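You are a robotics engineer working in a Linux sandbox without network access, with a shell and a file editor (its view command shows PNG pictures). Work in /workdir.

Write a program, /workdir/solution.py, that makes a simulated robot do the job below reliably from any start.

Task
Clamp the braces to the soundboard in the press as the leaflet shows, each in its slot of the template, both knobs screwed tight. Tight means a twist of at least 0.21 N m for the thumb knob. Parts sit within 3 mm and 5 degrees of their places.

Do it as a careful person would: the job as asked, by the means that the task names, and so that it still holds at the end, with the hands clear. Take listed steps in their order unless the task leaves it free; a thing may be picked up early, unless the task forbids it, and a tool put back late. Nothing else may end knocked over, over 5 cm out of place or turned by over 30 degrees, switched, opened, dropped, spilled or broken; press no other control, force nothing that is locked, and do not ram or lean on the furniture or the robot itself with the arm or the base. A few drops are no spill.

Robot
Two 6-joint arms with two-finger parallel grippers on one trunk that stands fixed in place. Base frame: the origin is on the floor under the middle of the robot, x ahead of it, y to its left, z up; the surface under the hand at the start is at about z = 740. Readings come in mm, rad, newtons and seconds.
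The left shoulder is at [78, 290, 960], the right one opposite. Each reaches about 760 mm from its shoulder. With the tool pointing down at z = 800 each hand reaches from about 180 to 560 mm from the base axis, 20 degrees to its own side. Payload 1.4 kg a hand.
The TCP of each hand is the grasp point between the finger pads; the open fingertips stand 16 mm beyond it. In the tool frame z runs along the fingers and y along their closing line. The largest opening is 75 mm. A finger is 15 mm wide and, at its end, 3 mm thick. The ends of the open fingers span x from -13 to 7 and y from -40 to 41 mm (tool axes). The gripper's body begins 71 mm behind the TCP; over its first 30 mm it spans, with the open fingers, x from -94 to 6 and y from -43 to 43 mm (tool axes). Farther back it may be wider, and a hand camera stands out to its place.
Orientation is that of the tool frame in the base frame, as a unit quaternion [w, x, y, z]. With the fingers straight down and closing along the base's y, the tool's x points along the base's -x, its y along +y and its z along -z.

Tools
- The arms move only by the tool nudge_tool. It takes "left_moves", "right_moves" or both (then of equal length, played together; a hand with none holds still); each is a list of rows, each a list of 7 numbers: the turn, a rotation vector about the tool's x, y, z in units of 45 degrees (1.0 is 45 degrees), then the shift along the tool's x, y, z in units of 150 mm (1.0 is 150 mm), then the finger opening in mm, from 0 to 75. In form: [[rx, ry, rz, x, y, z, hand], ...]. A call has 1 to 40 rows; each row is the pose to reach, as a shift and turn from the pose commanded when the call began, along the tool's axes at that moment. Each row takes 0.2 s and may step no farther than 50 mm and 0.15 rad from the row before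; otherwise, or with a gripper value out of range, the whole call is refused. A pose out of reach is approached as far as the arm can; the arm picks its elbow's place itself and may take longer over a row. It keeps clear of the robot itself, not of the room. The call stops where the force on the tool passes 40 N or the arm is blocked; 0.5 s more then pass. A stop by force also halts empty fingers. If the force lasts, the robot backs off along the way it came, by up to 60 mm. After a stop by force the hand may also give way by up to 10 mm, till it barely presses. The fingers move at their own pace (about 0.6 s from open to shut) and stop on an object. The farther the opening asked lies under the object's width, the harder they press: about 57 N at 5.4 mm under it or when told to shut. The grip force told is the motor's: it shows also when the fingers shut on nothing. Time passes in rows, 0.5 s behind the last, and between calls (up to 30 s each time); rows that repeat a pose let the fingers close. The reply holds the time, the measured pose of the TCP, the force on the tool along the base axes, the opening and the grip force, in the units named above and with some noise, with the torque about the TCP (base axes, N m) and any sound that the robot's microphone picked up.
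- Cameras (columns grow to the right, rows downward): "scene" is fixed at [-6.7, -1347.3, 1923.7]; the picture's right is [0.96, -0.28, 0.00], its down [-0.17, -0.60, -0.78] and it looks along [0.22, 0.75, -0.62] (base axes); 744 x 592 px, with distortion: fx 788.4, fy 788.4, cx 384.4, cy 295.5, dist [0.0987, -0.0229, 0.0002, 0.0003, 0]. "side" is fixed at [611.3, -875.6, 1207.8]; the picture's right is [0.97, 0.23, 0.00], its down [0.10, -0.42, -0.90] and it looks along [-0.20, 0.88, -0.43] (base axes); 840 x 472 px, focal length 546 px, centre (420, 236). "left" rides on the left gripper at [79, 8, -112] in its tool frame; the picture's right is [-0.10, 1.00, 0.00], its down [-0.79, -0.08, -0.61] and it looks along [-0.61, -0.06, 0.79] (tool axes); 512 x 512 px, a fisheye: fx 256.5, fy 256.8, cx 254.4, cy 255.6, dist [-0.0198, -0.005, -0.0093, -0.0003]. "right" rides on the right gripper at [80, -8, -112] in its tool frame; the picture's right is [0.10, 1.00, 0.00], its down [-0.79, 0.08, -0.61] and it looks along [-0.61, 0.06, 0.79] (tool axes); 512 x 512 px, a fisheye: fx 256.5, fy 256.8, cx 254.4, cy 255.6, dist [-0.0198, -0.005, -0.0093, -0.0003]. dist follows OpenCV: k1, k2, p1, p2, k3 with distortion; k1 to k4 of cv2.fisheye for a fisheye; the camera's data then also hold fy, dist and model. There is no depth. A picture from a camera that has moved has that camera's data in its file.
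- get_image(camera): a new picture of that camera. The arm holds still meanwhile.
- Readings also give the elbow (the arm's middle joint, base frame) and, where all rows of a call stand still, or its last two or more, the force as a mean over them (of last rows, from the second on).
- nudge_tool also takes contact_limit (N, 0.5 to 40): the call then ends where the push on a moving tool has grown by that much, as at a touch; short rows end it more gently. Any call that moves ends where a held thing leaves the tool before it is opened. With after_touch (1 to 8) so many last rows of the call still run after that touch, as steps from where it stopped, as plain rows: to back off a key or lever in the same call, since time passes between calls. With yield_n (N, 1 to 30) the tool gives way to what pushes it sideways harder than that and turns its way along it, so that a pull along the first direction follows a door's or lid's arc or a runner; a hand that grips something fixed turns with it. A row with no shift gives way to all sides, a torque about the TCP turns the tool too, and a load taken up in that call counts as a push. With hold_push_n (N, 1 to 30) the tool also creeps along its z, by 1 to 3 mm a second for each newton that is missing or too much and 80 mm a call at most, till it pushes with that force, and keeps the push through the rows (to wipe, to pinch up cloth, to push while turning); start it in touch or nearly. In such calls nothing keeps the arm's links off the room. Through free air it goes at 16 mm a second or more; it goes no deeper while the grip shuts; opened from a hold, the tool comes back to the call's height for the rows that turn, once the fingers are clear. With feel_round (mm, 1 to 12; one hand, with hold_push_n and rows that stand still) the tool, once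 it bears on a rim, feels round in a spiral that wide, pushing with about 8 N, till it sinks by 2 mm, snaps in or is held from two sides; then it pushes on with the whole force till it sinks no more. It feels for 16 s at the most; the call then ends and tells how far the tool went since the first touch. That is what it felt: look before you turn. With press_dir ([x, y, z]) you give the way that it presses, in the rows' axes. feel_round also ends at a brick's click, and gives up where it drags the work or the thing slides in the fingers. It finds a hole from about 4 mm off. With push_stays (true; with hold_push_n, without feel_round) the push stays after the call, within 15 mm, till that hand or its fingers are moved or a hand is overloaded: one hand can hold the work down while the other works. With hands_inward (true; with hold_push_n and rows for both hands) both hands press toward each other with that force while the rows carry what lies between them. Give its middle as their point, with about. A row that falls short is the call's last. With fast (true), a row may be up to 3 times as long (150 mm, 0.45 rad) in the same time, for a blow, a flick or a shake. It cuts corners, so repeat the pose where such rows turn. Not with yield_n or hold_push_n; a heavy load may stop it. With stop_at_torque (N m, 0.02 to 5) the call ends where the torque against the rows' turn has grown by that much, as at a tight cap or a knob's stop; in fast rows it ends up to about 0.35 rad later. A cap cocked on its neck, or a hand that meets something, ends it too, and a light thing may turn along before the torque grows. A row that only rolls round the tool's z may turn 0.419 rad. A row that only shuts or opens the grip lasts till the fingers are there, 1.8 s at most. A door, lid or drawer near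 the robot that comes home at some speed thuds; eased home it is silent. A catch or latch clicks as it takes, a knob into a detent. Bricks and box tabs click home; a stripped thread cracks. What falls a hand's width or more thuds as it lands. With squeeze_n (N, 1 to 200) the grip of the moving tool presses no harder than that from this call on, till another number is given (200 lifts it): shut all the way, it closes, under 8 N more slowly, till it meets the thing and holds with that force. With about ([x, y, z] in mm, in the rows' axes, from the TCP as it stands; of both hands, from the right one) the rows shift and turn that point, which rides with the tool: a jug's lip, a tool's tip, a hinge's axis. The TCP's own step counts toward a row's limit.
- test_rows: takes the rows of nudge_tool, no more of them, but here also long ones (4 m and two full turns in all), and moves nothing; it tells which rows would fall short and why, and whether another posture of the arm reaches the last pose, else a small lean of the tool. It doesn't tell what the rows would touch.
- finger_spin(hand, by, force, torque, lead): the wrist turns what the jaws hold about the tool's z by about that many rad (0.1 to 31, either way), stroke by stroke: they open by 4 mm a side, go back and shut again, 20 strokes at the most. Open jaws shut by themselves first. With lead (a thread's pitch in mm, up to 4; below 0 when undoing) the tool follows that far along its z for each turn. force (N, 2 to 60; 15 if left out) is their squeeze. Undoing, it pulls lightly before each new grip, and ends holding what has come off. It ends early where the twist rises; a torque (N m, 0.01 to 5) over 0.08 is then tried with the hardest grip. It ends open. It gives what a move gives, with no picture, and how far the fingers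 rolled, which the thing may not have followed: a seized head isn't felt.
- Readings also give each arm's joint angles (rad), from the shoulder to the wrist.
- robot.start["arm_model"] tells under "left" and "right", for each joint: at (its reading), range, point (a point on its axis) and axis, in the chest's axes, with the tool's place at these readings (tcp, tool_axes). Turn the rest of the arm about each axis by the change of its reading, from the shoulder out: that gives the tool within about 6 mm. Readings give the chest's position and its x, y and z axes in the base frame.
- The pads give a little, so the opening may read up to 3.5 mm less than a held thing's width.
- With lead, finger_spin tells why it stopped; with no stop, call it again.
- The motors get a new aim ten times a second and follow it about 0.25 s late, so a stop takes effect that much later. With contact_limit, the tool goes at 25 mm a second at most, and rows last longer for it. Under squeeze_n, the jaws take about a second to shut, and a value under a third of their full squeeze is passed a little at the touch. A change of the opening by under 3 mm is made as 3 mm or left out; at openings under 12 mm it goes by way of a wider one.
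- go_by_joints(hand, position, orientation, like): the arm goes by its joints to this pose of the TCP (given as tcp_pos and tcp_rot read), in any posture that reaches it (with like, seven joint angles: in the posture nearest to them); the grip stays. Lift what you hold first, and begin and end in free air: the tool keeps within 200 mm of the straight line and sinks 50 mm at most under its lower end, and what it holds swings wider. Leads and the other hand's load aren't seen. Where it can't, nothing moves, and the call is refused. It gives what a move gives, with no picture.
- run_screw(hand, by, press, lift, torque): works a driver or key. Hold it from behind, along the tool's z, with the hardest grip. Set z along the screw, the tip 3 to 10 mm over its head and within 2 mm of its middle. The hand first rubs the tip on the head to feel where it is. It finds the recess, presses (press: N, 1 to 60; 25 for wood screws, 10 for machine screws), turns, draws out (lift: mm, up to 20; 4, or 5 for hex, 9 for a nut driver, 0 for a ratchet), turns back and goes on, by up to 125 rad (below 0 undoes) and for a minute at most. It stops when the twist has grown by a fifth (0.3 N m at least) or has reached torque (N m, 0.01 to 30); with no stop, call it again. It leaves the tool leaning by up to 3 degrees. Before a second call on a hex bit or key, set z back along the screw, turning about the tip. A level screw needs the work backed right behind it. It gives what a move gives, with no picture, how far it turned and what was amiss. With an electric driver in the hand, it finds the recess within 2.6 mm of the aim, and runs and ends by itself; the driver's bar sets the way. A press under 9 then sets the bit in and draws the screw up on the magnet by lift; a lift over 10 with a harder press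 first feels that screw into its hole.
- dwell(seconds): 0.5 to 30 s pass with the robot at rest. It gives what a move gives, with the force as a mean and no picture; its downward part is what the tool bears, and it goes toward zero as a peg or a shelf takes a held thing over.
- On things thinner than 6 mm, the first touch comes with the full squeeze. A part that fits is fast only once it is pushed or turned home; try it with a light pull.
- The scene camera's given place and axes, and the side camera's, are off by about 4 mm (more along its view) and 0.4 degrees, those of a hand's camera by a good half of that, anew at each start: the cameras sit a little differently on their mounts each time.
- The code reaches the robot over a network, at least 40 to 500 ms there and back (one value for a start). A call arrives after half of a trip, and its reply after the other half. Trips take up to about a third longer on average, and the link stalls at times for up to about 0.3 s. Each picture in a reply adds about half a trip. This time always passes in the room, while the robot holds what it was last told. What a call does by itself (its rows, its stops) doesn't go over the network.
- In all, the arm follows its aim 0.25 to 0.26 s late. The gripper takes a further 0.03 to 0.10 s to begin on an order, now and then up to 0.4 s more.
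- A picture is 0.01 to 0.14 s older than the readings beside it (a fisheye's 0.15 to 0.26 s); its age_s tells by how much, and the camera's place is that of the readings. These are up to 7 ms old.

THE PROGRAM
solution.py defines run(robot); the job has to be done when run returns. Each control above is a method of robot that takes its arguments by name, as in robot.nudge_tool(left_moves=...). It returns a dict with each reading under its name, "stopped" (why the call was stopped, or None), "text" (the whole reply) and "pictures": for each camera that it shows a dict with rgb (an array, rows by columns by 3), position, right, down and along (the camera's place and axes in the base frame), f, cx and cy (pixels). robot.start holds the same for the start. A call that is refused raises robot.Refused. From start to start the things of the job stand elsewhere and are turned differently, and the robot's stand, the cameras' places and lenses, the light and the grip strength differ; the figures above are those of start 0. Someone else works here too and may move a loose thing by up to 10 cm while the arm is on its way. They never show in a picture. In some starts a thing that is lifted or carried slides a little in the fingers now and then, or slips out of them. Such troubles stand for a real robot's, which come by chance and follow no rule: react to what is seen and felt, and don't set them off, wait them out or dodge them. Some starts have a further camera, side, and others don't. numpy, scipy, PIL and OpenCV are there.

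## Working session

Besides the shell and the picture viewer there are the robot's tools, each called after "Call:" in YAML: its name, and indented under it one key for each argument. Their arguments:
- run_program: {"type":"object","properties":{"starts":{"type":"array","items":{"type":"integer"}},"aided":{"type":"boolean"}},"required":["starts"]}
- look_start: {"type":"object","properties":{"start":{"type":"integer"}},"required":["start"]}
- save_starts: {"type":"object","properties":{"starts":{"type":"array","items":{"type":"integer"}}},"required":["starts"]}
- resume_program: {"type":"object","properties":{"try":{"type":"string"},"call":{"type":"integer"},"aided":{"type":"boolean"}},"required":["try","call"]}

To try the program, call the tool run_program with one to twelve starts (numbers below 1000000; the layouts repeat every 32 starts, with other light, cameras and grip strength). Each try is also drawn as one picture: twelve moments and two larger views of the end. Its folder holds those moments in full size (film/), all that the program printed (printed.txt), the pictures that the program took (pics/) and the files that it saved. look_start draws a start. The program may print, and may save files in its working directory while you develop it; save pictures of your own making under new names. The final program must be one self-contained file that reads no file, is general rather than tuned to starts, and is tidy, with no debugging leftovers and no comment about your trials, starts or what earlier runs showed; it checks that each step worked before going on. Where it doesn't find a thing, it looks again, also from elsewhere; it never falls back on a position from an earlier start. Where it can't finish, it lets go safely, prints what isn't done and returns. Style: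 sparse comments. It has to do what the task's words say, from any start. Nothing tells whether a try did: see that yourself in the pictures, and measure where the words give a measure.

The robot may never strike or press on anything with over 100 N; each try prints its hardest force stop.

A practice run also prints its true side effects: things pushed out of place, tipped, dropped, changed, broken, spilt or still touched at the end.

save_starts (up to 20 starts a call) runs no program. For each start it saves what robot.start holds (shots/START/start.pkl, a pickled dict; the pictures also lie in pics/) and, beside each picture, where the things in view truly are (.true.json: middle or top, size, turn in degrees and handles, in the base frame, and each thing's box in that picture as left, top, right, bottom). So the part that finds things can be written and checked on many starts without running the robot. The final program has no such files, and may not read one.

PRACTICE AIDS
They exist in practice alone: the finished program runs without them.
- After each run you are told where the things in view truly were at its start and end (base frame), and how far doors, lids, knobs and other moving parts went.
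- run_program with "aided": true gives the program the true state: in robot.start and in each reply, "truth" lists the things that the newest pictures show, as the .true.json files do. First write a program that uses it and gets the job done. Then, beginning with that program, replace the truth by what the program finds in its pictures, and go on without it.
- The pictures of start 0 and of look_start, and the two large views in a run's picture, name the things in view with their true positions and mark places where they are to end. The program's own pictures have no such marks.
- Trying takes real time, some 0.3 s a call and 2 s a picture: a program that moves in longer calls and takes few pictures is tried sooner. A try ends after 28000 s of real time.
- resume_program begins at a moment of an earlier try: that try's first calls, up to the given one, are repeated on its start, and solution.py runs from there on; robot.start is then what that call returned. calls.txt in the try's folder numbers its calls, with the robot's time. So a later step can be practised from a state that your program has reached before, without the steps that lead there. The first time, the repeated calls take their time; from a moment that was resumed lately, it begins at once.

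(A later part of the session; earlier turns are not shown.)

```bash
cd /workdir; cat src/c_shapes.py; cat src/h_hands.py
```

```text
# The gripper

MOUNT = {'left': twist([-0.4965, -0.5479, 1.6022, 79.5, 7.6, -112.1]), 'right': twist([-0.5336, -0.4842, 1.4160, 79.7, -7.8, -112.2])}
FINGER = np.array([[16, -3, 2.6], [6, -12, 4.5], [-12, -29, 8], [-36, -52, 18], [-45, -92, 22], [-71, -92, 25]])  # z, back edge, thickness


def box_points(low, high, step):
    axes = [np.linspace(a, b, max(2, round((b - a) / step) + 1)) for a, b in zip(low, high)]
    P = np.stack(np.meshgrid(*axes), -1).reshape(-1, 3)
    return P[(np.isclose(P, low) | np.isclose(P, high)).any(1)]


def finger_lumps(width):
    lumps = []
    for side in (1, -1):
        for a, b in zip(FINGER, FINGER[1:]):
            levels = np.linspace(a, b, 4)
            lumps.append(np.array([(x, side * (width / 2 + y), z) for z, back, thick in levels
                                   for x in np.linspace(back, 7, 4) for y in (0, thick)]))
    return lumps


BODY = [box_points((-94, -44, -101), (7, 44, -66), 15), box_points((-75, -30, -190), (-13, 30, -101), 30)]
CAMERA = np.vstack([apply(mount, box_points((-10, -10, -22), (10, 10, 0), 11)) for mount in MOUNT.values()])


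def finger_edges(width):
    edges = []
    for side in (1, -1):
        def at(x, y, z):
            return x, side * (width / 2 + y), z
        for a, b, n, out in ((at(6.7, 3.5, 11.5), at(6.7, 7.1, -9), 10, (0, side, 0)), (at(6.7, 11.7, -21.5), at(6.7, 23, -48.5), 10, (0, side, 0)),
                             (at(6.7, .6, 15.2), at(6.7, 1.4, 15.2), 3, UP), (at(-18, 0, -1), at(-38, 1.55, -21.6), 8, (0, -side, 0))):
            edges.append(stroke(a, b, n, (.6, 0, -.8), out, (-.3, -.6, -.1)))
    return sum(edges[1:], edges[0])


def white_balance(pic, hand):
    """Channel gains that take out a hand camera's colour cast, going by the grey of the gripper's body."""
    body = pic.img[cv2.erode(pic.shadow(BODY[:1], inv(MOUNT[hand])), np.ones((25, 25))) & pic.free > 0]
    grey = body[body.max(1) < 1.6 * np.median(body.max(1))].mean(0)
    return np.array([1.05, 1.0, .92]) * grey[1] / grey


def pointing(heading, tilt=0.0, lean=0.0):
    """Tool axes: fingers down with the camera behind, tipped ahead by tilt and to the left by lean."""
    return rz(heading) @ ry(-tilt) @ rx(lean) @ DOWN


# The things

def eared(a, b, r, tip, half, ear_r):
    """Outline of a plate with round corners and an ear at each end."""
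    arc = circle(1, n=24)[:7]
    quarter = np.vstack([[tip - ear_r, half - ear_r] + ear_r * arc, [a, half], [a - r, b - r] + r * arc])
    upper = np.vstack([quarter, quarter[::-1] * [-1, 1]])
    return np.vstack([upper, -upper])


def guitar():
    radii = np.array([118.1, 118.8, 119.3, 118.7, 113.9, 102.7, 84.8, 67.5, 59.6, 55.9, 55.0, 56.1, 59.6, 66.2, 75.1, 86.4, 97.7,
                      107.5, 115.4, 120.7, 122.7, 122.2, 120.5, 119.2, 118.6])
    radii = np.r_[radii, radii[-2::-1]]
    spline = CubicSpline(np.linspace(0, 240, len(radii)), radii, bc_type='periodic')
    return spline(np.arange(240))[:, None] * circle(1, n=240)


def tabbed(body, tip, half):
    upper = body[body[:, 1] > half + 1.5]
    upper = np.vstack([[tip, half], [upper[0, 0], half], upper, [upper[-1, 0], half], [-tip, half]])
    return np.vstack([upper, upper[::-1] * [1, -1]])


def slices(outline, z0, z1, step=12.0):
    """A plate cut into convex lumps."""
    p = np.vstack([resample(outline, 2.0)[0], outline])
    cuts = np.linspace(p[:, 0].min(), p[:, 0].max(), 2 + int(np.ptp(p[:, 0]) / step))
    strips = [p[(p[:, 0] >= a - 1) & (p[:, 0] <= b + 1)] for a, b in zip(cuts, cuts[1:])]
    return [np.vstack([lifted(s, z0), lifted(s, z1)]) for s in strips]


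class Shape:
    """Edges to fit, lumps that hide what is behind, and boxes (x, y, half length, half width, top) to keep clear of."""

    def __init__(self, name, edges, lumps, boxes, outline, top, holes=(), weight=.1, squeeze=30):
        self.name, self.edges, self.lumps, self.boxes = name, edges, lumps, np.array(boxes, float)
        self.outline, self.top, self.holes, self.weight, self.squeeze = outline, top, holes, weight, squeeze
        self.grasps, self.rough = [], []
        self.ends = np.outer([1, -1], [np.clip(outline[:, 0].max(), 20, STUD) if name != 'caul' else STUD, 0, 0])


STUD, STUD_TOP, THREAD_TOP, SHANK_TOP, CAUL_LEVEL, CAUL_TOP = 131.0, 45.0, 35.5, 23.7, 18.0, 28.0
TIGHT = .33  # N m beyond the wrist's friction, well over the .21 that is asked
FOOT = (1.0, 1.5)  # inset and height of the chamfer round a brace's foot
WOOD, PALE = (1, -1, 0), (.7, -.3, 0)
SOUND_HOLE = circle(23, 46)
HOLES = np.array([(STUD, 0, 0), (-STUD, 0, 0)])
STUD_HOLES = [circle(4.4, STUD), circle(4.4, -STUD)]
CAUL_HANDLE = rounded((170.6, 22.1, 24.3), UP * 21.75, 4, (1, -.5, -.5))
SLOTS = {'cross brace': [flat(88, 0, 0, 90 * DEG), flat(10, 0, 0, 90 * DEG)],
         'fan brace': [flat(-45, -34, 0, 7 * DEG), flat(-45, 0), flat(-45, 34, 0, -7 * DEG)],
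         'tail block': [flat(-100, 0, 0, 90 * DEG)]}
SIZES = {'cross brace': (88, 9, 16), 'fan brace': (68, 7, 16), 'tail block': (40, 16, 16)}


def press_shape():
    outline = rect(328, 184)
    edges = ring(rect(327.8, 183.4), -1.25, WOOD, Edges.OUTLINE, 4) + ring(rect(327, 182.7), -21.5, WOOD, Edges.OUTLINE, 4, -1.0)
    edges += ring(circle(23.2, 46), 0, (-.4, -.2, 0)) + ring(guitar(), 0, (.4, .3, 0), Edges.LINE)
    boxes = [(0, 0, 164, 92, 0)] + [(s * x, 0, a, b, top) for s in (1, -1) for x, a, b, top in ((STUD, 4, 4, STUD_TOP), (154, 7, 21, 18))]
    return Shape('press', edges, slices(outline, -21, 0, 40), boxes, outline, 0, [SOUND_HOLE])


def board_shape():
    outline = tabbed(guitar(), 144, 14.1)
    edges = prism(outline, 0, 2, PALE) + ring(circle(22.9, 46.2)[::-1], 2, (.4, .2, 0), step=2.5)
    for hole in STUD_HOLES:
        edges += ring(hole[::-1], 2, (.5, 0, 0), step=1.5)
    return Shape('soundboard', edges, slices(outline, 0, 2), [(0, 0, 120, 85, 2), (0, 0, 144, 14, 2)], outline, 2, [SOUND_HOLE], .5, 25)


def template_shape():
    outline, bright = eared(112, 60, 12.3, 144, 15, 5), (1, -.7, -.2)
    holes = [SOUND_HOLE] + [rect(SIZES[name][0] + 1.4, SIZES[name][1] + 1.4, *S[:2, 3], yaw_of(S)) for name in SLOTS for S in SLOTS[name]]
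    edges = ring(outline, 7, bright)
    for hole in holes + STUD_HOLES:
        edges += ring(hole[::-1], 7, bright, step=2.5)
    return Shape('template', edges, slices(outline, 0, 7), [(0, 0, 112, 60, 7), (0, 0, 144, 15, 7)], outline, 7, holes, 1.8, 55)


def caul_shape():
    handle, haze = rect(170.5, 22), (.8, -.5, .6)
    edges = prism(eared(117.2, 50, 12.4, 160.4, 17, 5), 0, 9.8, haze) + CAUL_HANDLE
    for hole in STUD_HOLES:
        edges += ring(hole[::-1], 9.8, haze, step=1.5)
    boxes = [(0, 0, 117, 50, 10), (0, 0, 160, 17, 10), (0, 0, 86, 11, 34)]
    return Shape('caul', edges, slices(handle, 10, 34, 30), boxes, handle, 30, weight=3.0, squeeze=55)


def block_shape(name, a, b, h):
    outline, hue = rect(a, b), (1, -.55, -.1)
    edges = block(a, b, h - .2, FOOT, hue) if h >= b else block(a, b - .8, h - .2, (.1, .3), hue)
    return Shape(name, edges, [np.vstack([lifted(outline, 0), lifted(outline, h)])], [(0, 0, a / 2, b / 2, h)], outline, h, squeeze=40)


def knob_shape():
    outline = circle(15.7, n=12)
    edges = moulded(circle(14.95), [(0, 5.9), (0, 15.3), (1.5, 17)], (.4, -1, .3), 1.5) + ring(circle(4.1)[::-1], 17, (.3, .3, .3), step=1.0)
    return Shape('knob', edges, [np.vstack([lifted(outline, 0), lifted(outline, 17)])], [(0, 0, 14, 14, 17)], outline, 17)


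def rest_shape():
    outline = rect(164, 80, -15)
    return Shape('rest', None, slices(outline, 0, 24, 60), [(59, 0, 8, 40, 24), (-89, 0, 8, 40, 24), (-15, 0, 70, 15, 10)], outline, 24)


PRESS, BOARD, TEMPLATE, CAUL, KNOB, REST = press_shape(), board_shape(), template_shape(), caul_shape(), knob_shape(), rest_shape()
UPRIGHT = {name: block_shape(name, a, b, h) for name, (a, b, h) in SIZES.items()}
LYING = {name: block_shape(name, a, h, b) for name, (a, b, h) in SIZES.items() if b < h}
LANDMARKS = {PRESS: PRESS.edges, TEMPLATE: TEMPLATE.edges, CAUL: CAUL_HANDLE}
SMALL = [KNOB, *UPRIGHT.values(), *LYING.values()]


# Taking and putting

class Hands(Bench):
    """Takes things up and puts them down. A held thing's X is its pose in the tool's frame."""

    def on_press(self, X):
        return X[2, 3] > TABLE + 15 and (np.abs((inv(self.press.X) @ X)[:2, 3]) < (170, 100)).all()

    def exposed(self, shape, X):
        """The edges of a shape at X that a slot of the template does not hide."""
        if shape.name in SIZES and self.on_press(X):
            return shape.edges[apply(inv(self.press.X) @ X, shape.edges.P)[:, 2] > BOARD.top + TEMPLATE.top + 1].coloured((0, 0, 0))
        return shape.edges

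    def sight(self, arm, thing):
        higher = [t for t in self.things if t is not thing and t.top() > thing.top() - 1]
        pic = self.uncovered(arm.look(), higher)
        fit = fit_at(pic, self.exposed(thing.shape, thing.X), thing.X, on_table(1.5, 1, .3 if thing.shape in SMALL else .6))
        if fit.share < .45 or fit.good < 20:
            raise Trouble(f'the {thing.shape.name} is not where it was')
        thing.X = fit.X
        return pic, fit

    def seize(self, arm, thing, grasp):
        """Comes down on a thing and shuts the fingers; tells whether they hold it."""
        goal, tip = thing.X @ grasp.A, shift(z=12)
        over = thing.X @ shift(z=thing.shape.top - grasp.low + 4) @ grasp.A
        arm.opening = grasp.opening
        arm.follow(arm.line(over), .4)
        arm.settle(over, 1.0, (.4, .4, .5, 1, 1, .3))
        arm.follow(arm.line(goal), .25)
        arm.settle(goal, 1.1, tries=3)
        for extra in (0, 1, 2.5, 4) * (arm.stretched() or grasp.sink > 0):  # far out, only the shoulder sets the height well
            high = (arm.tool() @ tip - goal @ tip)[2, 3] + grasp.sink
            if high > 2:
                arm.follow([arm.dipped(arm.q, high + extra)], .2, False)
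        miss = untwist(inv(arm.tool() @ tip) @ goal @ tip)
        arm.grip(0, squeeze_n=thing.shape.squeeze)
        if not -4.5 < arm.width - grasp.span < grasp.play:
            arm.grip(grasp.opening)
            return False
        self.forget(thing)
        arm.held, thing.grasp, thing.felt = thing, grasp, False
        thing.X = tip @ twist(miss * [0, 1, 0, 1, 0, 1]) @ inv(grasp.G @ tip)
        return True

    def take(self, arm, thing, grasp, lift=55):
        small = thing.shape in SMALL
        arm.opening = min(75.0, grasp.opening + 25 * small)
        self.travel(arm, arm.model.solve(thing.X @ shift(z=30 + small * max(10, grasp.tilt)) @ grasp.A))
        self.sight(arm, thing)
        if not self.seize(arm, thing, grasp):
            raise Trouble(f'the fingers missed the {thing.shape.name}')
        if lift:
            arm.rise(lift, .3)
        self.feel(arm, arm.look(), spread(np.array([.3, .3, .5]), .9) if small else spread(2, 1.5))

    def feel(self, arm, pic, doubt):
        """Finds how the held thing sits in the fingers, where it may have slid down; doubt is about the fingertips, in the tool's axes."""
        thing, eye, small = arm.held, arm.model.eye(), arm.held.shape in SMALL
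        if not arm.holds():
            raise Trouble(f'the {thing.shape.name} slipped out of the fingers')
        if thing.shape is CAUL:  # its handle lies flat between the pads
            doubt = doubt * np.array([.1, 1, .1, 1, .1, 1]) ** 2
        edges, doubt = thing.shape.edges.coloured((0, 0, 0)), carried(doubt, inv(thing.X) @ shift(z=12))
        if small:  # too little of it shows to tell its distance
            ray = np.r_[0, 0, 0, unit((inv(thing.X) @ eye)[:3, 3])]
            across = np.eye(6) - .9 * np.outer(ray, ray)
            doubt = across @ doubt @ across
        down = -arm.tool()[2, :3] * [1, 0, 1]

        def slid(drop, swing=0):
            return Fit(pic, edges, inv(eye) @ pose(ry(swing * DEG), down * drop + 12 * UP) @ shift(z=-12) @ thing.X, doubt)

        fits = [slid(drop) for drop in (0, 2, 4, 6)]
        if not small and max(f.share for f in fits) < .8:
            fits += [slid(drop, swing) for swing in (5, -5, 10, -10, 15, -15) for drop in (0, 4)]
            fits += [Fit(pic, edges, max(fits, key=lambda f: f.share).C @ shift(x), doubt) for x in (-3.5, 3.5)]
        if not small and max(f.share for f in fits) < .6:
            wide = carried(spread(5, 3), inv(thing.X) @ shift(z=12))
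            fits += [Fit(pic, edges, Fit(pic, thing.shape.edges, f.C, wide).C, doubt) for f in fits[:16:2]]
        best = max(fits, key=lambda f: f.share)
        if not small and best.share < .45:
            raise Trouble(f'the {thing.shape.name} is not seen in the fingers')
        if best.share > (max(.72, fits[0].share + .3) if small else fits[0].share + .06):
            thing.X = eye @ best.C
        elif not (small and thing.felt):
            thing.X = eye @ fits[0].C
        thing.felt = True

    def put(self, arm, X):
        goal = X @ inv(arm.held.X)
        self.travel(arm, arm.model.solve(shift(z=14) @ goal))
        arm.settle(shift(z=7) @ goal, 1.2)
        arm.follow(arm.line(shift(z=-1) @ goal), .2, False)
        self.let_go(arm, X, 10)

    def let_go(self, arm, X, slack):
        arm.relax()
        thing, arm.held = arm.held, None
        thing.X = X
        self.things.append(thing)
        arm.grip(max(arm.width + 4, min(thing.grasp.opening, thing.grasp.span + slack)))
        arm.rise(40)

    def misfit(self, arm, entry, keys, hover):
        """How far two key points of the held thing would miss their entry when dipped by the shoulder, with the derivative."""
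        P, J, turn = arm.motion(apply(arm.held.X, keys))
        error = apply(entry, keys) - P
        arc = J[:, :2, 1] / J[:, 2:, 1]
        along, across = entry[:2, 0], entry[:2, 1]
        roll = rvec(entry[:3, :3] @ (arm.tool() @ arm.held.X)[:3, :3].T) @ entry[:3, 0]
        table = np.concatenate([(error + UP * hover)[..., None], J], 2)
        side = np.concatenate([error[:, :2, None], J[:, :2]], 2) - arc[..., None] * np.concatenate([error[:, 2:, None], J[:, 2:]], 2)
        rows = np.vstack([along @ side.mean(0), across @ side, .2 * table[:, 2].mean(0), .15 * (table[0, 2] - table[1, 2]), .12 / DEG * np.r_[roll, entry[:3, 0] @ turn]])
        rows[3:, 0] -= np.clip(rows[3:, 0], -.2, .2)
        return rows[:, 0], rows[:, 1:]

    def base_in(self, pic, base, cover=(), doubt=.5):
        """The pose of the press or of the template, as this picture has it; the uppermost plate on it helps."""
        parts = []
        for layer in [base] + [t for t in self.stack if t.shape in LANDMARKS and t is not base][-1:]:
            edges = LANDMARKS[layer.shape].raised(layer.X[2, 3] - base.X[2, 3])
            clear = self.uncovered(pic, [t for t in self.stack if t.top() > layer.top() + 1])
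            parts.append(edges[locate(clear, edges, inv(pic.T) @ base.X)[0]])
        pic, edges = self.uncovered(pic, cover), sum(parts[1:], parts[0])
        fit = fit_at(pic, edges, base.X, on_table(doubt, .4 * doubt))
        if fit.share < .75:
            wide = max((fit_at(pic, edges, base.X, spread(move / 4, move)) for move in (2, 4, 8)), key=lambda f: f.share)
            fit = wide if wide.share > fit.share + .08 else fit
        if fit.share < .4:
            raise Trouble(f'the {base.shape.name} is not where it was')
        return fit.X

    def move_press(self, X):
        move = X @ inv(self.press.X)
        for thing in [self.press, *self.stack]:
            thing.X = move @ thing.X

    def track_press(self, arm):
        """Finds the press anew, with all that is on it, in case it has slid."""
        pic = self.view(arm, self.press.X[:3, 3], 330, 10)
        self.move_press(levelled(self.base_in(pic, self.press, doubt=9), self.press.X[2, 3]))

    def draw_press(self, distance):
        """Draws one end of the press towards the robot by its stud."""
        arm = self.nearer(self.press.X[:3, 3])
        stud = max(HOLES, key=lambda hole: SIDE[arm.hand] * apply(self.press.X, hole)[1])
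        grasps, strains = takeable([arm.model], pinches(stud[:2], 0, 8, 22, 14), self.press.X, self.boxes())
        if not grasps:
            raise Trouble('the press cannot be reached')
        grasp = grasps[np.argmin(strains.ravel() + [g.cost for g in grasps])]
        arm.opening = grasp.opening
        self.travel(arm, arm.model.solve(shift(z=35) @ self.press.X @ grasp.G))
        start = self.base_in(arm.look(), self.press) @ grasp.G
        arm.follow(arm.line(start), .25)
        arm.settle(start, 1.5, tries=2)
        arm.grip(0, squeeze_n=30)
        for lag in (0, 10, 20, 30):
            if start[0, 3] - arm.tool()[0, 3] < distance - 4:
                arm.follow(arm.line(shift(-distance - lag) @ start), .2, False)
        arm.relax()
        arm.grip(grasp.opening)
        self.move_press(drawn(self.press.X, arm.hand, start[0, 3] - arm.tool()[0, 3]))
        arm.rise(35)
        self.track_press(arm)

    def over(self, arm, base, doubt=.7):
        """Looks at the held thing and the thing under it; gives the latter's pose."""
        small = arm.held.shape in SMALL
        pic = self.uncovered(arm.look(), [t for t in self.stack if small and t.shape in SMALL])
        self.feel(arm, pic, spread(.2, .4) if small else spread(doubt, doubt))
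        return self.base_in(pic, base, [arm.held])

    def offsets(self, arm, seat, keys):
        """How far key points of the held thing are from where they would be on the seat, in its axes."""
        return apply(inv(seat) @ arm.tool() @ arm.held.X, keys) - keys

    def align(self, arm, base, mouth, keys):
        """Hovers so that a dip takes the held thing's key points to mouth, in the base's frame; gives the base's pose."""
        for look in range(4):
            seen = self.over(arm, base)
            if look == 3 or np.linalg.norm(self.misfit(arm, seen @ mouth, keys, 4)[0]) < .75:
                return seen
            arm.mend(lambda: self.misfit(arm, seen @ mouth, keys, 4), .45, 7)

    def onto_studs(self, arm, place):
        """Dips the held plate onto the studs' tips; gives the press's pose once both holes are on."""
        def look():
            press = self.over(arm, self.press, 1.5)
            return press, self.offsets(arm, press @ mouth, HOLES)

        mouth, aim, width = levelled(place, STUD_TOP), np.zeros(2), arm.width
        nearer = {BOARD: min(1.1, (arm.held.grasp.tilt / 40) ** 2), TEMPLATE: .4, CAUL: 0}[arm.held.shape]  # a bright plate seems so much nearer
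        self.travel(arm, arm.model.solve(self.press.X @ shift(z=9) @ mouth @ inv(arm.held.X)))
        for along, aside in np.add([(0, 0), (0, 0), (0, .8), (0, -.8), (0, 0), (2, 0), (-2, 0), (0, 1.5), (0, -1.5), (0, 0)], (0, nearer)):
            press = self.align(arm, self.press, mouth @ shift(*aim + (along, aside)), HOLES)
            arm.follow([arm.dipped(arm.q, self.offsets(arm, press @ mouth, HOLES)[:, 2].mean() + 7)], .2, False)
            press, holes = look()
            if holes[:, 2].min() > -2.5:
                aim = np.clip(aim - .5 * np.clip(holes[:, :2].mean(0) - (along, aside), -2, 2), -2, 2)
                self.rub(arm, press @ mouth, [(4, aside, 0), (-4, aside, 0)], -3)
                press, holes = look()
            if holes[:, 2].min() < -2.5 and holes[:, 2].max() > -1.7:  # one hole is on: swing about it
                on = holes[:, 2].argmin()
                turns = np.array([1, -1, 1.6, -1.6]) * DEG * np.sign(holes[1 - on, 1] * HOLES[on, 0])
                self.rub(arm, press @ mouth, [(holes[on, 0], -HOLES[on, 0] * a, a) for a in turns], holes[:, 2].mean() - 4)
                press, holes = look()
            if holes[:, 2].max() < -1.7 and np.abs(holes[:, :2]).max() < 5:
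                return press
            arm.follow([arm.dipped(arm.q, holes[:, 2].min() - 4.5)], .2, False)
            if arm.width < width - 1:
                break
        raise Trouble(f'the {arm.held.shape.name} does not go onto the studs')

    def slide_down(self, arm, place, press):
        """Lowers a plate along the studs, working it to and fro where their shanks begin, and lets it go."""
        def way(*stops):
            return [arm.model.solve(press @ shift(*stop) @ inv(arm.held.X)) for stop in stops]

        turn, z = levelled(place, 0), place[2, 3] + arm.held.grasp.proud
        press = press @ turn
        arm.follow(arm.line(press @ shift(z=SHANK_TOP - 4.5) @ inv(arm.held.X), 8), .2, False)
        for angle in (0, 0, .5, -.5, 0, 1, -1, 0, 1.5, 0):
            press = self.over(arm, self.press, 1.5) @ turn
            holes = self.offsets(arm, press, HOLES)
            caught = holes[:, 2] > SHANK_TOP - 2.2
            if not caught.any():
                break
            swing = -6.5 * rz(angle)[:2, :2] @ unit(holes[caught, :2].mean(0) + 1e-3)
            arm.follow(way(*[(*(swing * s), SHANK_TOP - 2 - k / 3) for k, s in enumerate((0, .5, 1, 0, -.5, -1, 0, .5, 1, 0))]), .2, False)
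        if z < SHANK_TOP - 8:
            arm.follow(arm.line(press @ shift(z=z) @ inv(arm.held.X), 8), .2, False)
        self.let_go(arm, self.press.X @ place, 9)

    def rub(self, arm, seat, offsets, enough):
        """Strokes the held thing to these offsets (x, y, yaw) from its seat, bearing down lightly, till it is low enough."""
        for x, y, yaw in offsets:
            now = inv(seat) @ arm.tool() @ arm.held.X
            if now[2, 3] < enough:
                return True
            stops = np.linspace([*now[:3, 3] - 2 * UP, yaw_of(now) if yaw else 0], [x, y, now[2, 3] - 4, yaw], 5)
            arm.follow([arm.model.solve(seat @ flat(*stop) @ inv(arm.held.X)) for stop in stops], .2, False)
        return (inv(seat) @ arm.tool() @ arm.held.X)[2, 3] < enough

    def sound(self, arm, base, beside):
        """Sets the held brace down beside its slot; the touch tells where its foot is in the fingers."""
        thing = arm.held
        level = self.over(arm, base) @ beside
        arm.settle(shift(z=4) @ level @ inv(thing.X), 1.2, tries=3)
        arm.follow([arm.dipped(arm.q, self.offsets(arm, level, thing.shape.ends)[:, 2].mean() + 7)], .2, False)
        height = self.offsets(arm, self.over(arm, base) @ beside, thing.shape.ends)[:, 2].min()
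        up, ray = arm.tool()[2, :3], unit(thing.X[:3, 3] - arm.model.eye()[:3, 3])
        way = ray * (ray @ up) + .5 * up
        thing.X = shift(*-height * way / (way @ up)) @ thing.X
        arm.follow([arm.dipped(arm.q, -5)], .2, False)

    def insert(self, arm, base, place, depth):
        """Works the held small part down by depth to its place in the base's frame."""
        thing = arm.held
        mouth, aside = shift(z=depth) @ place, unit(thing.grasp.G[:3, 1] * [1, 1, 0])
        ahead = np.cross(aside, UP)
        self.travel(arm, arm.model.solve(base.X @ shift(z=9) @ mouth @ inv(thing.X)))
        for k, trial in enumerate((0, 0, .9, -.9, 1.6, -1.6)):
            if thing.shape is not KNOB and k % 2 == 0:
                self.sound(arm, base, mouth @ shift(y=6 * np.sign(apply(inv(place), (0, 60, 0))[1])))
            seat = self.align(arm, base, mouth @ shift(*aside * trial), thing.shape.ends) @ place
            arm.follow([arm.dipped(arm.q, self.offsets(arm, seat, thing.shape.ends)[:, 2].mean() - depth + 5)], .2, False)
            if self.rub(arm, seat, np.outer([-5, 4, -8, 7], ahead) + aside * trial, 4.8):
                down = self.rub(arm, seat, [4 * (a * ahead + b * aside) for a, b in ((0, 1), (0, -1), (1, 0), (-1, 0), (1, 1), (-1, -1), (0, 0))], .6)
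                if self.offsets(arm, self.over(arm, base) @ place, thing.shape.ends)[:, 2].mean() < (5 if thing.shape is KNOB else 2.6):
                    return
                if not down and thing.shape is not KNOB:  # it has been pushed askew in the fingers
                    break
            arm.follow(arm.line(seat @ shift(z=depth + 5) @ inv(thing.X)), .2, False)
            if thing.shape is KNOB and self.offsets(arm, seat, thing.shape.ends)[:, 2].mean() < 4:  # the thread holds it
                return
        raise Trouble(f'the {thing.shape.name} does not go in')

    def oversee(self, arm, base, point, far, tilt, lean=0.0, cover=()):
        """A picture of a point on the press, with the camera's place taken from the base that it shows."""
        pic = self.view(arm, point, far, tilt, 0, lean)
        pic.T = base.X @ inv(self.base_in(pic, base, cover)) @ pic.T
        return pic

    def proud(self, arm, thing, base, place, levels=(0,)):
        """Looks how far a thing that has been let go stands above its place; either end may have stuck at one of the levels."""
        seat, half, small, brace = base.X @ place, thing.shape.ends[0, 0], thing.shape in SMALL, thing.shape.name in SIZES
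        edges = self.exposed(thing.shape, seat).coloured((0, 0, 0))
        doubt = spread(np.array([1, .7 / half / DEG, .4]), np.array([.5, .5, .6 if brace else 1.2]))
        starts = [seat @ pose(ry((b - a) / 2 / half), (0, 0, (a + b) / 2)) for a, b in itertools.product(levels, repeat=2)]
        for tilt, lean in ((20, 0), (30, 12), (15, -12)):
            pic = self.oversee(arm, base, seat[:3, 3] + 7 * UP, 215 if small else 280, tilt, lean, [thing])
            pic = self.uncovered(pic, [t for t in self.stack if brace and t.shape in SMALL])
            fits = [Fit(pic, edges, inv(pic.T) @ X, doubt) for X in starts]
            fit = max(fits, key=lambda f: f.good * f.share * (1.2 if f is fits[0] else 1))
            if fit.share > (.78 if brace else .55):
                thing.X = pic.T @ fit.C
                return apply(inv(seat) @ thing.X, thing.shape.ends)[:, 2].max()
        raise Trouble(f'the {thing.shape.name} is not at its place')

    def turn_knob(self, arm, seat, grasp, start, end, step, idle):
        """One stroke of the hand about a stud; gives the highest twist. idle collects the twists of a knob that runs freely."""
        def arc(a, b):
            return [arm.model.solve(flat(*seat, h) @ grasp.G) for h in np.linspace(a, b, 2 + int(abs(b - a) / (14.5 * DEG)))[1:]]

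        heading, most = start, 0.0
        while heading > end + 1e-3 and most < TIGHT:
            goal = max(end, heading - (step if most < .1 else 4 * DEG))
            aims = arm.leading(arc(heading, goal))[0]
            arm.send(aims[:1] + aims[1::2] + aims[-1:] * 3)
            heading, reading = goal, arm.twist_about(seat)
            most = max(most, reading - np.median(idle))
            if most < .1:
                idle.append(reading)
        arm.relax()
        arm.grip(grasp.opening)
        if most < TIGHT:
            aims = arm.leading(arc(heading, start))[0]
            arm.send(aims[:1] + aims[1::2] + aims[-1:])
        return most
```

```bash
cd /workdir; cat src/i_job.py
```

```text
# The job

HALF_TURN = flat(yaw=np.pi)
MEETING = shift(400, 0, TABLE + 120)  # where one hand passes a brace to the other
PLACES = [(x, y) for y in (-490, -250, -10, 230, 480) for x in (310, 490, 670)]
CUES = {BOARD: wooden, TEMPLATE: orange, CAUL: wooden}


class Job(Hands):

    def __init__(self, robot):
        super().__init__(robot)
        self.plates, self.before, self.work = {}, {}, None

    def survey(self):
        x, y = self.press.X[:2, 3]
        for hand, shape in (('right', TEMPLATE), ('left', BOARD)):
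            if shape not in self.plates:
                places = [(x + ahead, y + SIDE[hand] * aside) for aside in (280, 420) for ahead in (-70, -200, 50)]
                pic, fit = self.find(self.arm(hand), shape, TABLE + 24, CUES[shape], places)
                self.learn(pic, fit, TABLE + 24)
                self.plates[shape] = Thing(shape, levelled(fit.X, TABLE + 24))
                self.rests[shape] = Thing(REST, levelled(fit.X, TABLE))
                self.things += [self.plates[shape], self.rests[shape]]
        pic, fit = self.find(self.nearer((x, y)), CAUL, TABLE, wooden, [(x - 185, y), (x - 185, y + 80), (x - 185, y - 80)])
        self.plates[CAUL] = Thing(CAUL, levelled(fit.X, TABLE))
        self.things.append(self.plates[CAUL])

    def look_over(self):
        """Scans the whole table, and keeps the pictures to tell later where a dropped brace has got to."""
        self.before = {place: self.glance(place) for place in PLACES}
        for pic in self.before.values():
            self.scan(pic)

    def look_for(self, name):
        for turn, place in itertools.product((0, 45, -45), PLACES[::-1 if name == KNOB.name else 1]):
            if not self.loose(name):
                self.scan(self.glance(place, turn=turn))
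        if not self.loose(name):
            raise Trouble(f'no {name} is to be seen')

    def inspect(self, thing):
        """Takes a close look at a small part; gives it as it is now seen."""
        self.work = thing
        self.forget(thing)
        for turn in (0, 40):
            near = [t for t in self.scan(self.glance(thing.X[:3, 3], 200, turn)) if t.shape.name == thing.shape.name]
            if near:
                return min(near, key=lambda t: apart(t.X, thing.X))
        raise Trouble(f'the {thing.shape.name} is not where it was')

    def choose(self, name, targets):
        """The loose part of this name that is handiest for the targets."""
        def cost(thing):
            move = best_move(self.models, UPRIGHT.get(name, KNOB).grasps, thing.X, targets, self.boxes([thing]), 20, 1.0)
            return (move.cost if move else 20) + 5 * (thing.trust < .58) + 30 * (thing.shape in LYING.values())

        astray = [t for t in self.loose(name) if self.on_press(t.X)]
        if astray:
            return astray[0]
        self.look_for(name)
        return self.inspect(min(self.loose(name), key=cost))

    def fetch(self, thing, targets, rise, models=None):
        """Takes a thing by a grasp that suits one of the targets, putting it down on the way where that helps."""
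        self.work, models = thing, models or self.models
        for stops in range(4):
            boxes = self.boxes([thing])
            move = direct = best_move(models, thing.shape.grasps, thing.X, targets, boxes, rise, 1.0)
            if not direct or direct.cost > 3 + 2 * stops:
                spots = [X for X in self.spots(thing) if np.abs(apply(X, HOLES) - apply(thing.X, HOLES)).max() > 15]
                detour = spots and best_detour(models, thing.shape, thing.X, spots, targets, boxes, rise)
                if detour and (not direct or detour.cost + 1 + 2 * stops < direct.cost):
                    move = detour
            if not move:
                break
            arm = self.arm(move.hand)
            if not self.on_press(thing.X):
                thing.origin = thing.X
            self.take(arm, thing, move.grasp)
            if move is direct:
                return arm, move.to
            self.put(arm, move.to)
        raise Trouble(f'the {thing.shape.name} cannot be reached')

    def lay_plate(self, shape, z):
        thing = self.work = self.plates[shape]
        places = [shift(z=z)] + [shift(z=z) @ HALF_TURN] * (shape is CAUL)
        place = min(places, key=lambda T: abs(yaw_of(inv(self.press.X @ T) @ thing.X)))
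        holes = apply(inv(self.press.X @ place) @ thing.X, HOLES) - HOLES
        arm = self.arms[self.busy]
        if np.abs(holes[:, :2]).max() > 8 or holes[:, 2].max() + z > STUD_TOP - 3:
            arm, X = self.fetch(thing, [self.press.X @ T for T in places], STUD_TOP + 8 - z)
            place = inv(self.press.X) @ X
            self.slide_down(arm, place, self.onto_studs(arm, place))
        for _ in range(3):
            if self.proud(arm, thing, self.press, place, (0, SHANK_TOP - z)) < 4.3:
                return self.settled(thing, self.press.X @ place)
            move = best_move(self.models, shape.grasps, thing.X, [self.press.X @ place], self.boxes([thing]), 10, 1.0)
            if not move:
                break
            arm = self.arm(move.hand)
            self.take(arm, thing, move.grasp, 0)
            self.slide_down(arm, place, self.over(arm, self.press))
        raise Trouble(f'the {shape.name} hangs on the studs')

    def lay_caul(self):
        """Lays the caul; where that would stretch the arms too far, the press is drawn a little nearer first."""
        def handy(press):
            strains = efforts(self.models, CAUL.grasps, [press @ shift(z=CAUL_LEVEL)], 35)
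            return (strains + [g.cost for g in CAUL.grasps]).min() < 3.3

        while not handy(self.press.X) and apart(self.press.X, self.press.origin) < 30 and not self.on_press(self.plates[CAUL].X):
            hand = self.nearer(self.press.X[:3, 3]).hand
            self.draw_press(next((d for d in range(20, 60, 5) if handy(drawn(self.press.X, hand, d - 8))), 60))
        self.lay_plate(CAUL, CAUL_LEVEL)

    def settled(self, thing, X):
        thing.X, self.work = X, None
        self.stack.append(thing)

    def foot_of(self, thing):
        """Looks at a lying brace from the side, bringing it nearer if need be; tells to which side its foot is."""
        views = [Grasp((0, 0), 77, way * 90 * DEG, tilt, 0, 0, (45 - tilt) / 5) for way in (1, -1) for tilt in (45, 40, 35)]
        for _ in range(3):
            move = best_move(self.models, views, thing.X, [thing.X], self.boxes(), 0)
            if move:
                arm = self.arm(move.hand)
                arm.opening = 75.0
                self.travel(arm, arm.model.solve(thing.X @ move.grasp.G))
                return foot_side(*self.sight(arm, thing), thing.shape)
            spots = [X for X in self.spots(thing) if takeable(self.models, views[::3], X, PLINTH)[1].min(initial=9) < 1]
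            self.put(*self.fetch(thing, spots, 20))
        raise Trouble(f'the foot of the {thing.shape.name} is not to be seen')

    def stand_up(self, thing):
        """Stands a lying brace on its foot: one hand offers it by an end, and the other takes it at right angles."""
        self.work = thing
        foot, giver = self.foot_of(thing), self.nearer(thing.X[:3, 3])
        taker, side = next(arm for arm in self.arms.values() if arm is not giver), SIDE[giver.hand]
        turn, (length, width, height) = flat(yaw=np.pi * (foot != side)), SIZES[thing.shape.name]
        X = self.fetch(thing, [MEETING @ pose(rx(-side * 45 * DEG)) @ turn], 20, [giver.model])[1]
        self.travel(giver, giver.model.solve(X @ inv(thing.X)))
        self.feel(giver, giver.look(), spread(.2, .4))
        upright = Thing(UPRIGHT[thing.shape.name], giver.tool() @ thing.X @ turn @ pose(rx(side * 90 * DEG), (0, side * height / 2, width / 2)))
        grasp = Grasp((length / 2 - 54, 0), 6, 0, 10, width, 24)
        try:
            self.travel(taker, taker.model.solve(upright.X @ shift(z=80) @ grasp.G))
            if not self.seize(taker, upright, grasp):
                raise Trouble(f'the fingers missed the {thing.shape.name}')
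        finally:
            done, self.busy = (giver, taker.hand) if taker.held else (taker, giver.hand)
            done.held = None
            done.grip(45)
            done.follow(done.line(done.tool() @ shift(z=-60)), .3)
            self.park(done)
        self.work, upright.origin = upright, thing.origin
        self.feel(taker, taker.look(), spread(1, 1.5))
        self.put(taker, self.spot_for(taker))
        return self.inspect(upright)

    def set_brace(self, name, slot):
        template = self.plates[TEMPLATE]
        targets = [template.X @ slot, template.X @ slot @ HALF_TURN]
        thing = self.choose(name, targets)
        while thing.shape is not UPRIGHT[name]:
            thing = self.stand_up(thing)
        arm, X = self.fetch(thing, targets, 20)
        place = inv(template.X) @ X
        self.insert(arm, template, place, TEMPLATE.top)
        self.let_go(arm, X, 8)
        if self.proud(arm, thing, template, place) > 2.2:
            raise Trouble(f'the {name} is not down in its slot')
        self.settled(thing, X)

    def start_knob(self, x):
        targets = [self.press.X @ flat(x, 0, THREAD_TOP, yaw) for yaw in np.arange(0, 360, 15) * DEG]
        self.scan(self.glance(self.plates[CAUL].origin[:3, 3]))  # the caul may have hidden one
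        thing = self.choose(KNOB.name, targets)
        arm, X = self.fetch(thing, targets, 20)
        place = inv(self.press.X) @ X
        self.insert(arm, self.press, place, STUD_TOP - THREAD_TOP)
        self.let_go(arm, X, 10)
        if self.proud(arm, thing, self.press, place) > 6:
            raise Trouble('the knob is not on its stud')
        thing.turns, thing.idle, thing.tight = 0, [.08], False
        self.settled(thing, X)

    def tighten(self, x):
        """Screws the knob on this stud down, stroke by stroke, till the twist tells that it is tight."""
        place = shift(x, 0, CAUL_TOP)
        knob = min(self.stack, key=lambda t: apart(t.X, self.press.X @ place))
        seat = (self.press.X @ place)[:3, 3]
        hand, grasp, start, end = best_sweep(self.models, seat, self.boxes([knob, self.press]))
        arm = self.arm(hand)
        arm.opening = grasp.opening
        self.travel(arm, arm.model.solve(shift(z=30) @ flat(*seat, start) @ grasp.G))
        seat = (self.base_in(arm.look(), self.press) @ place)[:3, 3]
        ready = flat(*seat, start) @ grasp.G
        arm.follow(arm.line(ready), .3)
        squeeze = 22
        while True:
            arm.settle(ready, 1.5, tries=2)
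            arm.grip(0, squeeze_n=squeeze)
            if not 25 < arm.width < 35:
                raise Trouble('the fingers missed the knob')
            knob.turns += (start - end) / (2 * np.pi)
            step = 4 * DEG if knob.tight else 15 * DEG if knob.turns > 5.1 else start - end
            most = self.turn_knob(arm, seat, grasp, start, end, step, knob.idle)
            knob.tight = most > .17
            if most >= TIGHT:
                break
            if knob.turns > 14:
                raise Trouble('the knob does not get tight')
            squeeze = min(squeeze + 6 * knob.tight, 50)
        arm.rise(30)
        if self.proud(arm, knob, self.press, place) > 3.5:
            raise Trouble('the knob is tight before it is down')

    def strays(self, lost):
        """Poses of the things that have newly come to lie on the table and may be the lost brace, the likeliest first."""
        name, found = lost.shape.name, []
        size, known = SIZES[name][0], [t for t in self.things if t.shape in SMALL and t not in self.loose(name)]
        fixtures = np.vstack([t.boxes() for t in known] + [rest.boxes()[:2] for rest in self.rests.values()])
        for place, before in self.before.items():
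            pic = self.uncovered(self.glance(place), known, 3)
            for patch in arrivals(pic, before):
                X, length, width = self.resting(pic, patch)
                far, ends = np.linalg.norm(pic.T[:3, 3] - X[:3, 3]), apply(X, np.outer([1, -1], [.4 * length, 0, 0]))
                core = 2 * cv2.distanceTransform(patch, cv2.DIST_L2, 3).max() * far / pic.f[0]
                colour = stuff(pic)[name][patch > 0].mean()
                fringe = any(all(clearance(end[None], box[None], 0) < 10 for end in ends) for box in fixtures)
                alike = .45 * size < length < size + 25 and width < 36 and core > 12 and colour > .25
                if alike and far < 450 and X[0, 3] > 205 and not fringe:
                    found.append((abs(length - size - 4) + far / 10 + apart(X, lost.X) / 12 - 25 * colour, X))
        return [X for _, X in sorted(found, key=lambda f: f[0])]

    def clear_stray(self, lost):
        """Takes a brace that lies anyhow, on or against something, to the free mat."""
        name = lost.shape.name
        for X in self.strays(lost)[:2]:
            thing, doubles = Thing(LYING.get(name, UPRIGHT[name]), X), [t for t in self.loose(name) if apart(t.X, X) < 20]
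            spots = sorted(self.spots(thing), key=lambda spot: apart(spot, X))[:1200]
            move = best_move(self.models, stray_grasps(SIZES[name][0]), X, spots, self.boxes(doubles))
            if move:
                arm = self.arm(move.hand)
                arm.opening = move.grasp.opening
                self.travel(arm, arm.model.solve(shift(z=45) @ X @ move.grasp.A))
                if self.seize(arm, thing, move.grasp):
                    self.forget(*doubles)
                    arm.rise(55, .3)
                    return self.put(arm, shift(z=move.grasp.proud) @ move.to)

    def find_plate(self, thing):
        """Looks for a plate around the place where it was last, and on the studs."""
        point, shape, loose = thing.X[:3, 3], thing.shape, spread(np.array([8, 8, 5]), np.array([10, 10, 15]))
        known = [thing.X] + [self.press.X @ shift(z=z) for z in (8, SHANK_TOP, STUD_TOP)]
        known += [levelled(thing.X, z) @ shift(0, y) for z in (TABLE + 5, TABLE + 30, TABLE + 55) for y in (-25, 0, 25)]
        for step in ((0, 0), (-70, 0), (0, 90), (0, -90), (70, 0)):
            pic = self.view(self.nearer(point), np.r_[point[:2] + step, TABLE + 24], 340, 10)
            starts = known + [X for z in (0, 25, 50) for X in guesses(pic, shape, TABLE + z, pale if shape is BOARD else CUES[shape], 3)]
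            fit = max((fit_at(pic, shape.edges, X, loose) for X in starts), key=lambda f: f.good * f.share)
            if fit.share > .55 and fit.good > len(shape.edges.P) / 8:
                thing.X = fit.X
                return self.things.append(thing)
        raise Trouble(f'the {shape.name} is not to be seen')

    def find_again(self, thing, trial):
        if thing.shape is KNOB and thing in self.things and self.on_press(thing.X):
            return
        self.forget(thing)
        if thing.shape not in SMALL:
            return self.find_plate(thing)
        name, count = thing.shape.name, len(self.loose(thing.shape.name))
        self.scan(self.glance(thing.X[:3, 3]))
        if name in SIZES and (trial > 1 or len(self.loose(name)) <= count):
            self.clear_stray(thing)

    def spot_for(self, arm):
        """A handy place on the mat for the small part that this arm holds."""
        thing, spots = arm.held, self.spots(arm.held)
        costs = efforts([arm.model], [thing.grasp], [*spots, thing.origin])[0, :-1, 0] + [apart(X, arm.tool()) / 300 for X in spots]
        free = (spots[k] for k in np.argsort(costs) if np.isfinite(costs[k]) and hand_clear(spots[k] @ thing.grasp.G, thing.grasp.opening, self.boxes()))
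        return next(free, thing.origin)

    def free_hand(self):
        """Lifts the hand clear and puts down what it still holds."""
        arm = self.arms[self.busy]
        if arm.held and not arm.holds():
            arm.held.X, arm.held = arm.tool() @ arm.held.X, None
        if not arm.held:
            arm.grip(max(arm.opening, arm.width + 8))
        if arm.tool()[2, 3] < TABLE + 130:
            arm.rise(55)
        arm.anchor()
        if arm.held:
            self.put(arm, self.spot_for(arm) if arm.held.shape in SMALL else arm.held.origin)

    def recover(self, trial):
        self.free_hand()
        if self.stack:
            with contextlib.suppress(Trouble):
                self.track_press(self.arms[self.busy])
        if self.work:
            self.find_again(self.work, trial)

    def steps(self):
        yield 'finding the press', self.find_press, ()
        yield 'finding the plates', self.survey, ()
        yield 'the soundboard', self.lay_plate, (BOARD, 0)
        yield 'the template', self.lay_plate, (TEMPLATE, BOARD.top)
        yield 'finding the small parts', self.look_over, ()
        for name, slots in SLOTS.items():
            for k, slot in enumerate(slots, 1):
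                yield f'{name} {k}', self.set_brace, (name, slot)
        yield 'the caul', self.lay_caul, ()
        for words, x in (('left', STUD), ('right', -STUD)):
            yield f'putting on the {words} knob', self.start_knob, (x,)
        for words, x in (('tightening the left', STUD), ('tightening the right', -STUD), ('rechecking the left', STUD)):
            yield f'{words} knob', self.tighten, (x,)

    def attempt(self, step, args=()):
        for trial in range(10):
            try:
                if trial:
                    self.recover(trial)
                step(*args)
                return True
            except Exception as trouble:  # whatever went wrong, the hand has to be freed
                print('Trouble:', trouble)
        return False

    def withdraw(self):
        self.free_hand()
        self.park(self.arms[self.busy])


def run(robot):
    job = Job(robot)
    steps = list(job.steps())
    while steps and job.attempt(*steps[0][1:]):
        steps.pop(0)
    job.attempt(job.withdraw)
    print('Not done: ' + ', '.join(words for words, _, _ in steps) if steps else 'The braces are clamped and both knobs are tight.')
```

View /workdir/runs/052_start286/film.png

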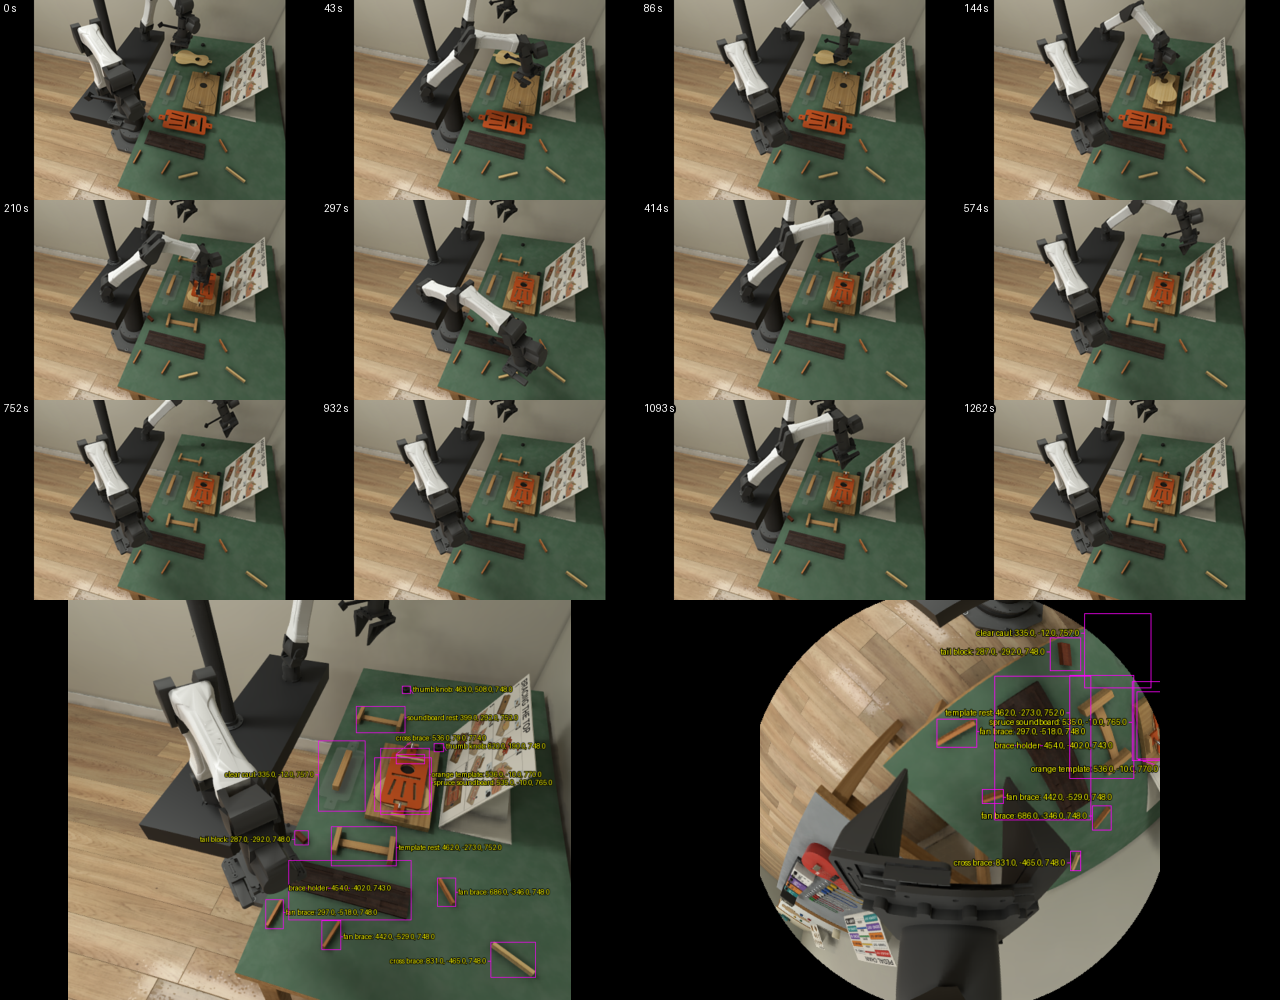

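```bash
cd /workdir; cat dev/tr.sh; for d in runs/04[5-9]_* runs/052_*; do echo "$d: $(grep -h 'Trouble' $d/log.txt | sed 's/.*Trouble:* *//' | sort | uniq -c | awk '{$1=$1};1' | tr '\n' ';' | cut -c1-230)"; done
```

```text
#!/bin/bash
# troubles of a run, with repeats folded
for d in /workdir/runs/$1_start*; do echo "== $(basename $d) $(grep -c . $d/log.txt) lines"; grep -E "##|Error|File" $d/log.txt | sed -e 's/## Trouble: //' -e 's/; the commanded pose.*//' -e 's/the \(left\|right\) arm was stopped: //' | awk '{k=$0; sub(/^\[[^]]*\] /,"",k); if(k==last){n++} else {if(n)printf " (+%d)",n; if(NR>1)printf "\n"; printf "  %s",substr($0,1,150); n=0}; last=k} END{if(n)printf " (+%d)",n; printf "\n"}'; done
runs/045_start10: 
runs/045_start13: 
runs/045_start16: 
runs/045_start17: 
runs/045_start19: 
runs/045_start22: 
runs/045_start25: 1 the left arm was stopped: stopped in row 8 (left hand): the held thing left the tool; the commanded pose is now the measured one;
runs/045_start3: 
runs/045_start5: 1 the left arm was stopped: stopped in row 11 (left hand): the held thing left the tool; the commanded pose is now the measured one;
runs/045_start9: 
runs/046_start10: 1 the left arm was stopped: test drop of the cross brace at 0.88, [ 263. -203. 797.];
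runs/047_start13: 1 the fan brace is not where it was;1 the fingers missed the cross brace;1 the right arm was stopped: test drop of the cross brace at 0.40, [ 407. -219. 798.];1 the right arm was stopped: test drop of the cross brace at 0.51, [ 35
runs/047_start16: 1 the cross brace is not where it was;1 the fan brace cannot be reached;1 the right arm was stopped: test drop of the cross brace at 0.27, [ 515. -211. 796.];1 the right arm was stopped: test drop of the cross brace at 0.30, [ 387
runs/047_start17: 1 the cross brace is not where it was;1 the left arm was stopped: test drop of the cross brace at 0.86, [ 368. -257. 795.];1 the right arm was stopped: test drop of the cross brace at 0.36, [ 356. -538. 795.];1 the right arm was s
runs/047_start19: 1 the cross brace is not at its place;4 the fan brace is not where it was;1 the right arm was stopped: test drop of the cross brace at 0.52, [ 546. -168. 828.];1 the right arm was stopped: test drop of the cross brace at 0.53, [ 3
runs/047_start22: 1 the right arm was stopped: test drop of the cross brace at 0.33, [ 307. -363. 800.];1 the right arm was stopped: test drop of the cross brace at 0.41, [ 306. -487. 799.];1 the right arm was stopped: test drop of the cross brace 
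runs/047_start3: 1 the cross brace is not where it was;1 the right arm was stopped: test drop of the cross brace at 0.33, [ 469. -302. 797.];1 the right arm was stopped: test drop of the cross brace at 0.37, [ 309. -356. 797.];1 the right arm was 
runs/047_start5: 2 the fan brace cannot be reached;1 the fan brace is not where it was;1 the left arm was stopped: stopped in row 5 (left hand): the held thing left the tool; the commanded pose is now the measured one;1 the left arm was stopped: s
runs/047_start9: 1 the right arm was stopped: test drop of the cross brace at 0.37, [ 323. -440. 798.];1 the right arm was stopped: test drop of the cross brace at 0.39, [ 354. -420. 798.];1 the right arm was stopped: test drop of the cross brace 
runs/048_start192: 10 the cross brace is not where it was;
runs/048_start193: 1 the fingers missed the cross brace;
runs/048_start196: 2 the fingers missed the tail block;8 the tail block cannot be reached;
runs/048_start197: 
runs/048_start200: 
runs/048_start203: 1 the fingers missed the template;1 the knob is not where it was;
runs/048_start205: 
runs/048_start209: 1 the tail block is not where it was;
runs/048_start210: 
runs/048_start212: 
runs/048_start216: 8 no knob is to be seen;1 the knob does not go in;1 the right arm was stopped: stopped in row 8 (right hand): the held thing left the tool; the commanded pose is now the measured one;
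runs/048_start217: 9 the cross brace cannot be reached;1 the fingers missed the cross brace;
runs/049_start192: 1 the knob is not where it was;
runs/049_start196: 1 the cross brace is not where it was;2 the tail block is not where it was;
runs/049_start216: 1 the fingers missed the cross brace;
runs/049_start217: 9 the cross brace cannot be reached;1 the left arm was stopped: stopped in row 34 (left hand): the held thing left the tool; the commanded pose is now the measured one;1 the right arm was stopped: stopped in row 1 (right hand): th
runs/049_start226: 1 the left arm was stopped: stopped in row 5 (left hand): the held thing left the tool; the commanded pose is now the measured one;
runs/049_start227: 1 the left arm was stopped: stopped in row 8 (left hand): the held thing left the tool; the commanded pose is now the measured one;
runs/049_start230: 
runs/049_start231: 
runs/049_start233: 
runs/049_start234: 1 the tail block is not where it was;
runs/049_start236: 
runs/049_start238: 
runs/052_start271: 
runs/052_start272: 
runs/052_start275: 
runs/052_start277: 
runs/052_start278: 
runs/052_start279: 
runs/052_start282: 1 the press is not where it was;
runs/052_start283: 1 the fan brace does not go in;1 the left arm was stopped: stopped in row 10 (left hand): the held thing left the tool; the commanded pose is now the measured one;
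runs/052_start284: 
runs/052_start285: 
runs/052_start286: 5 the cross brace cannot be reached;5 the cross brace is not where it was;
runs/052_start287: 
```

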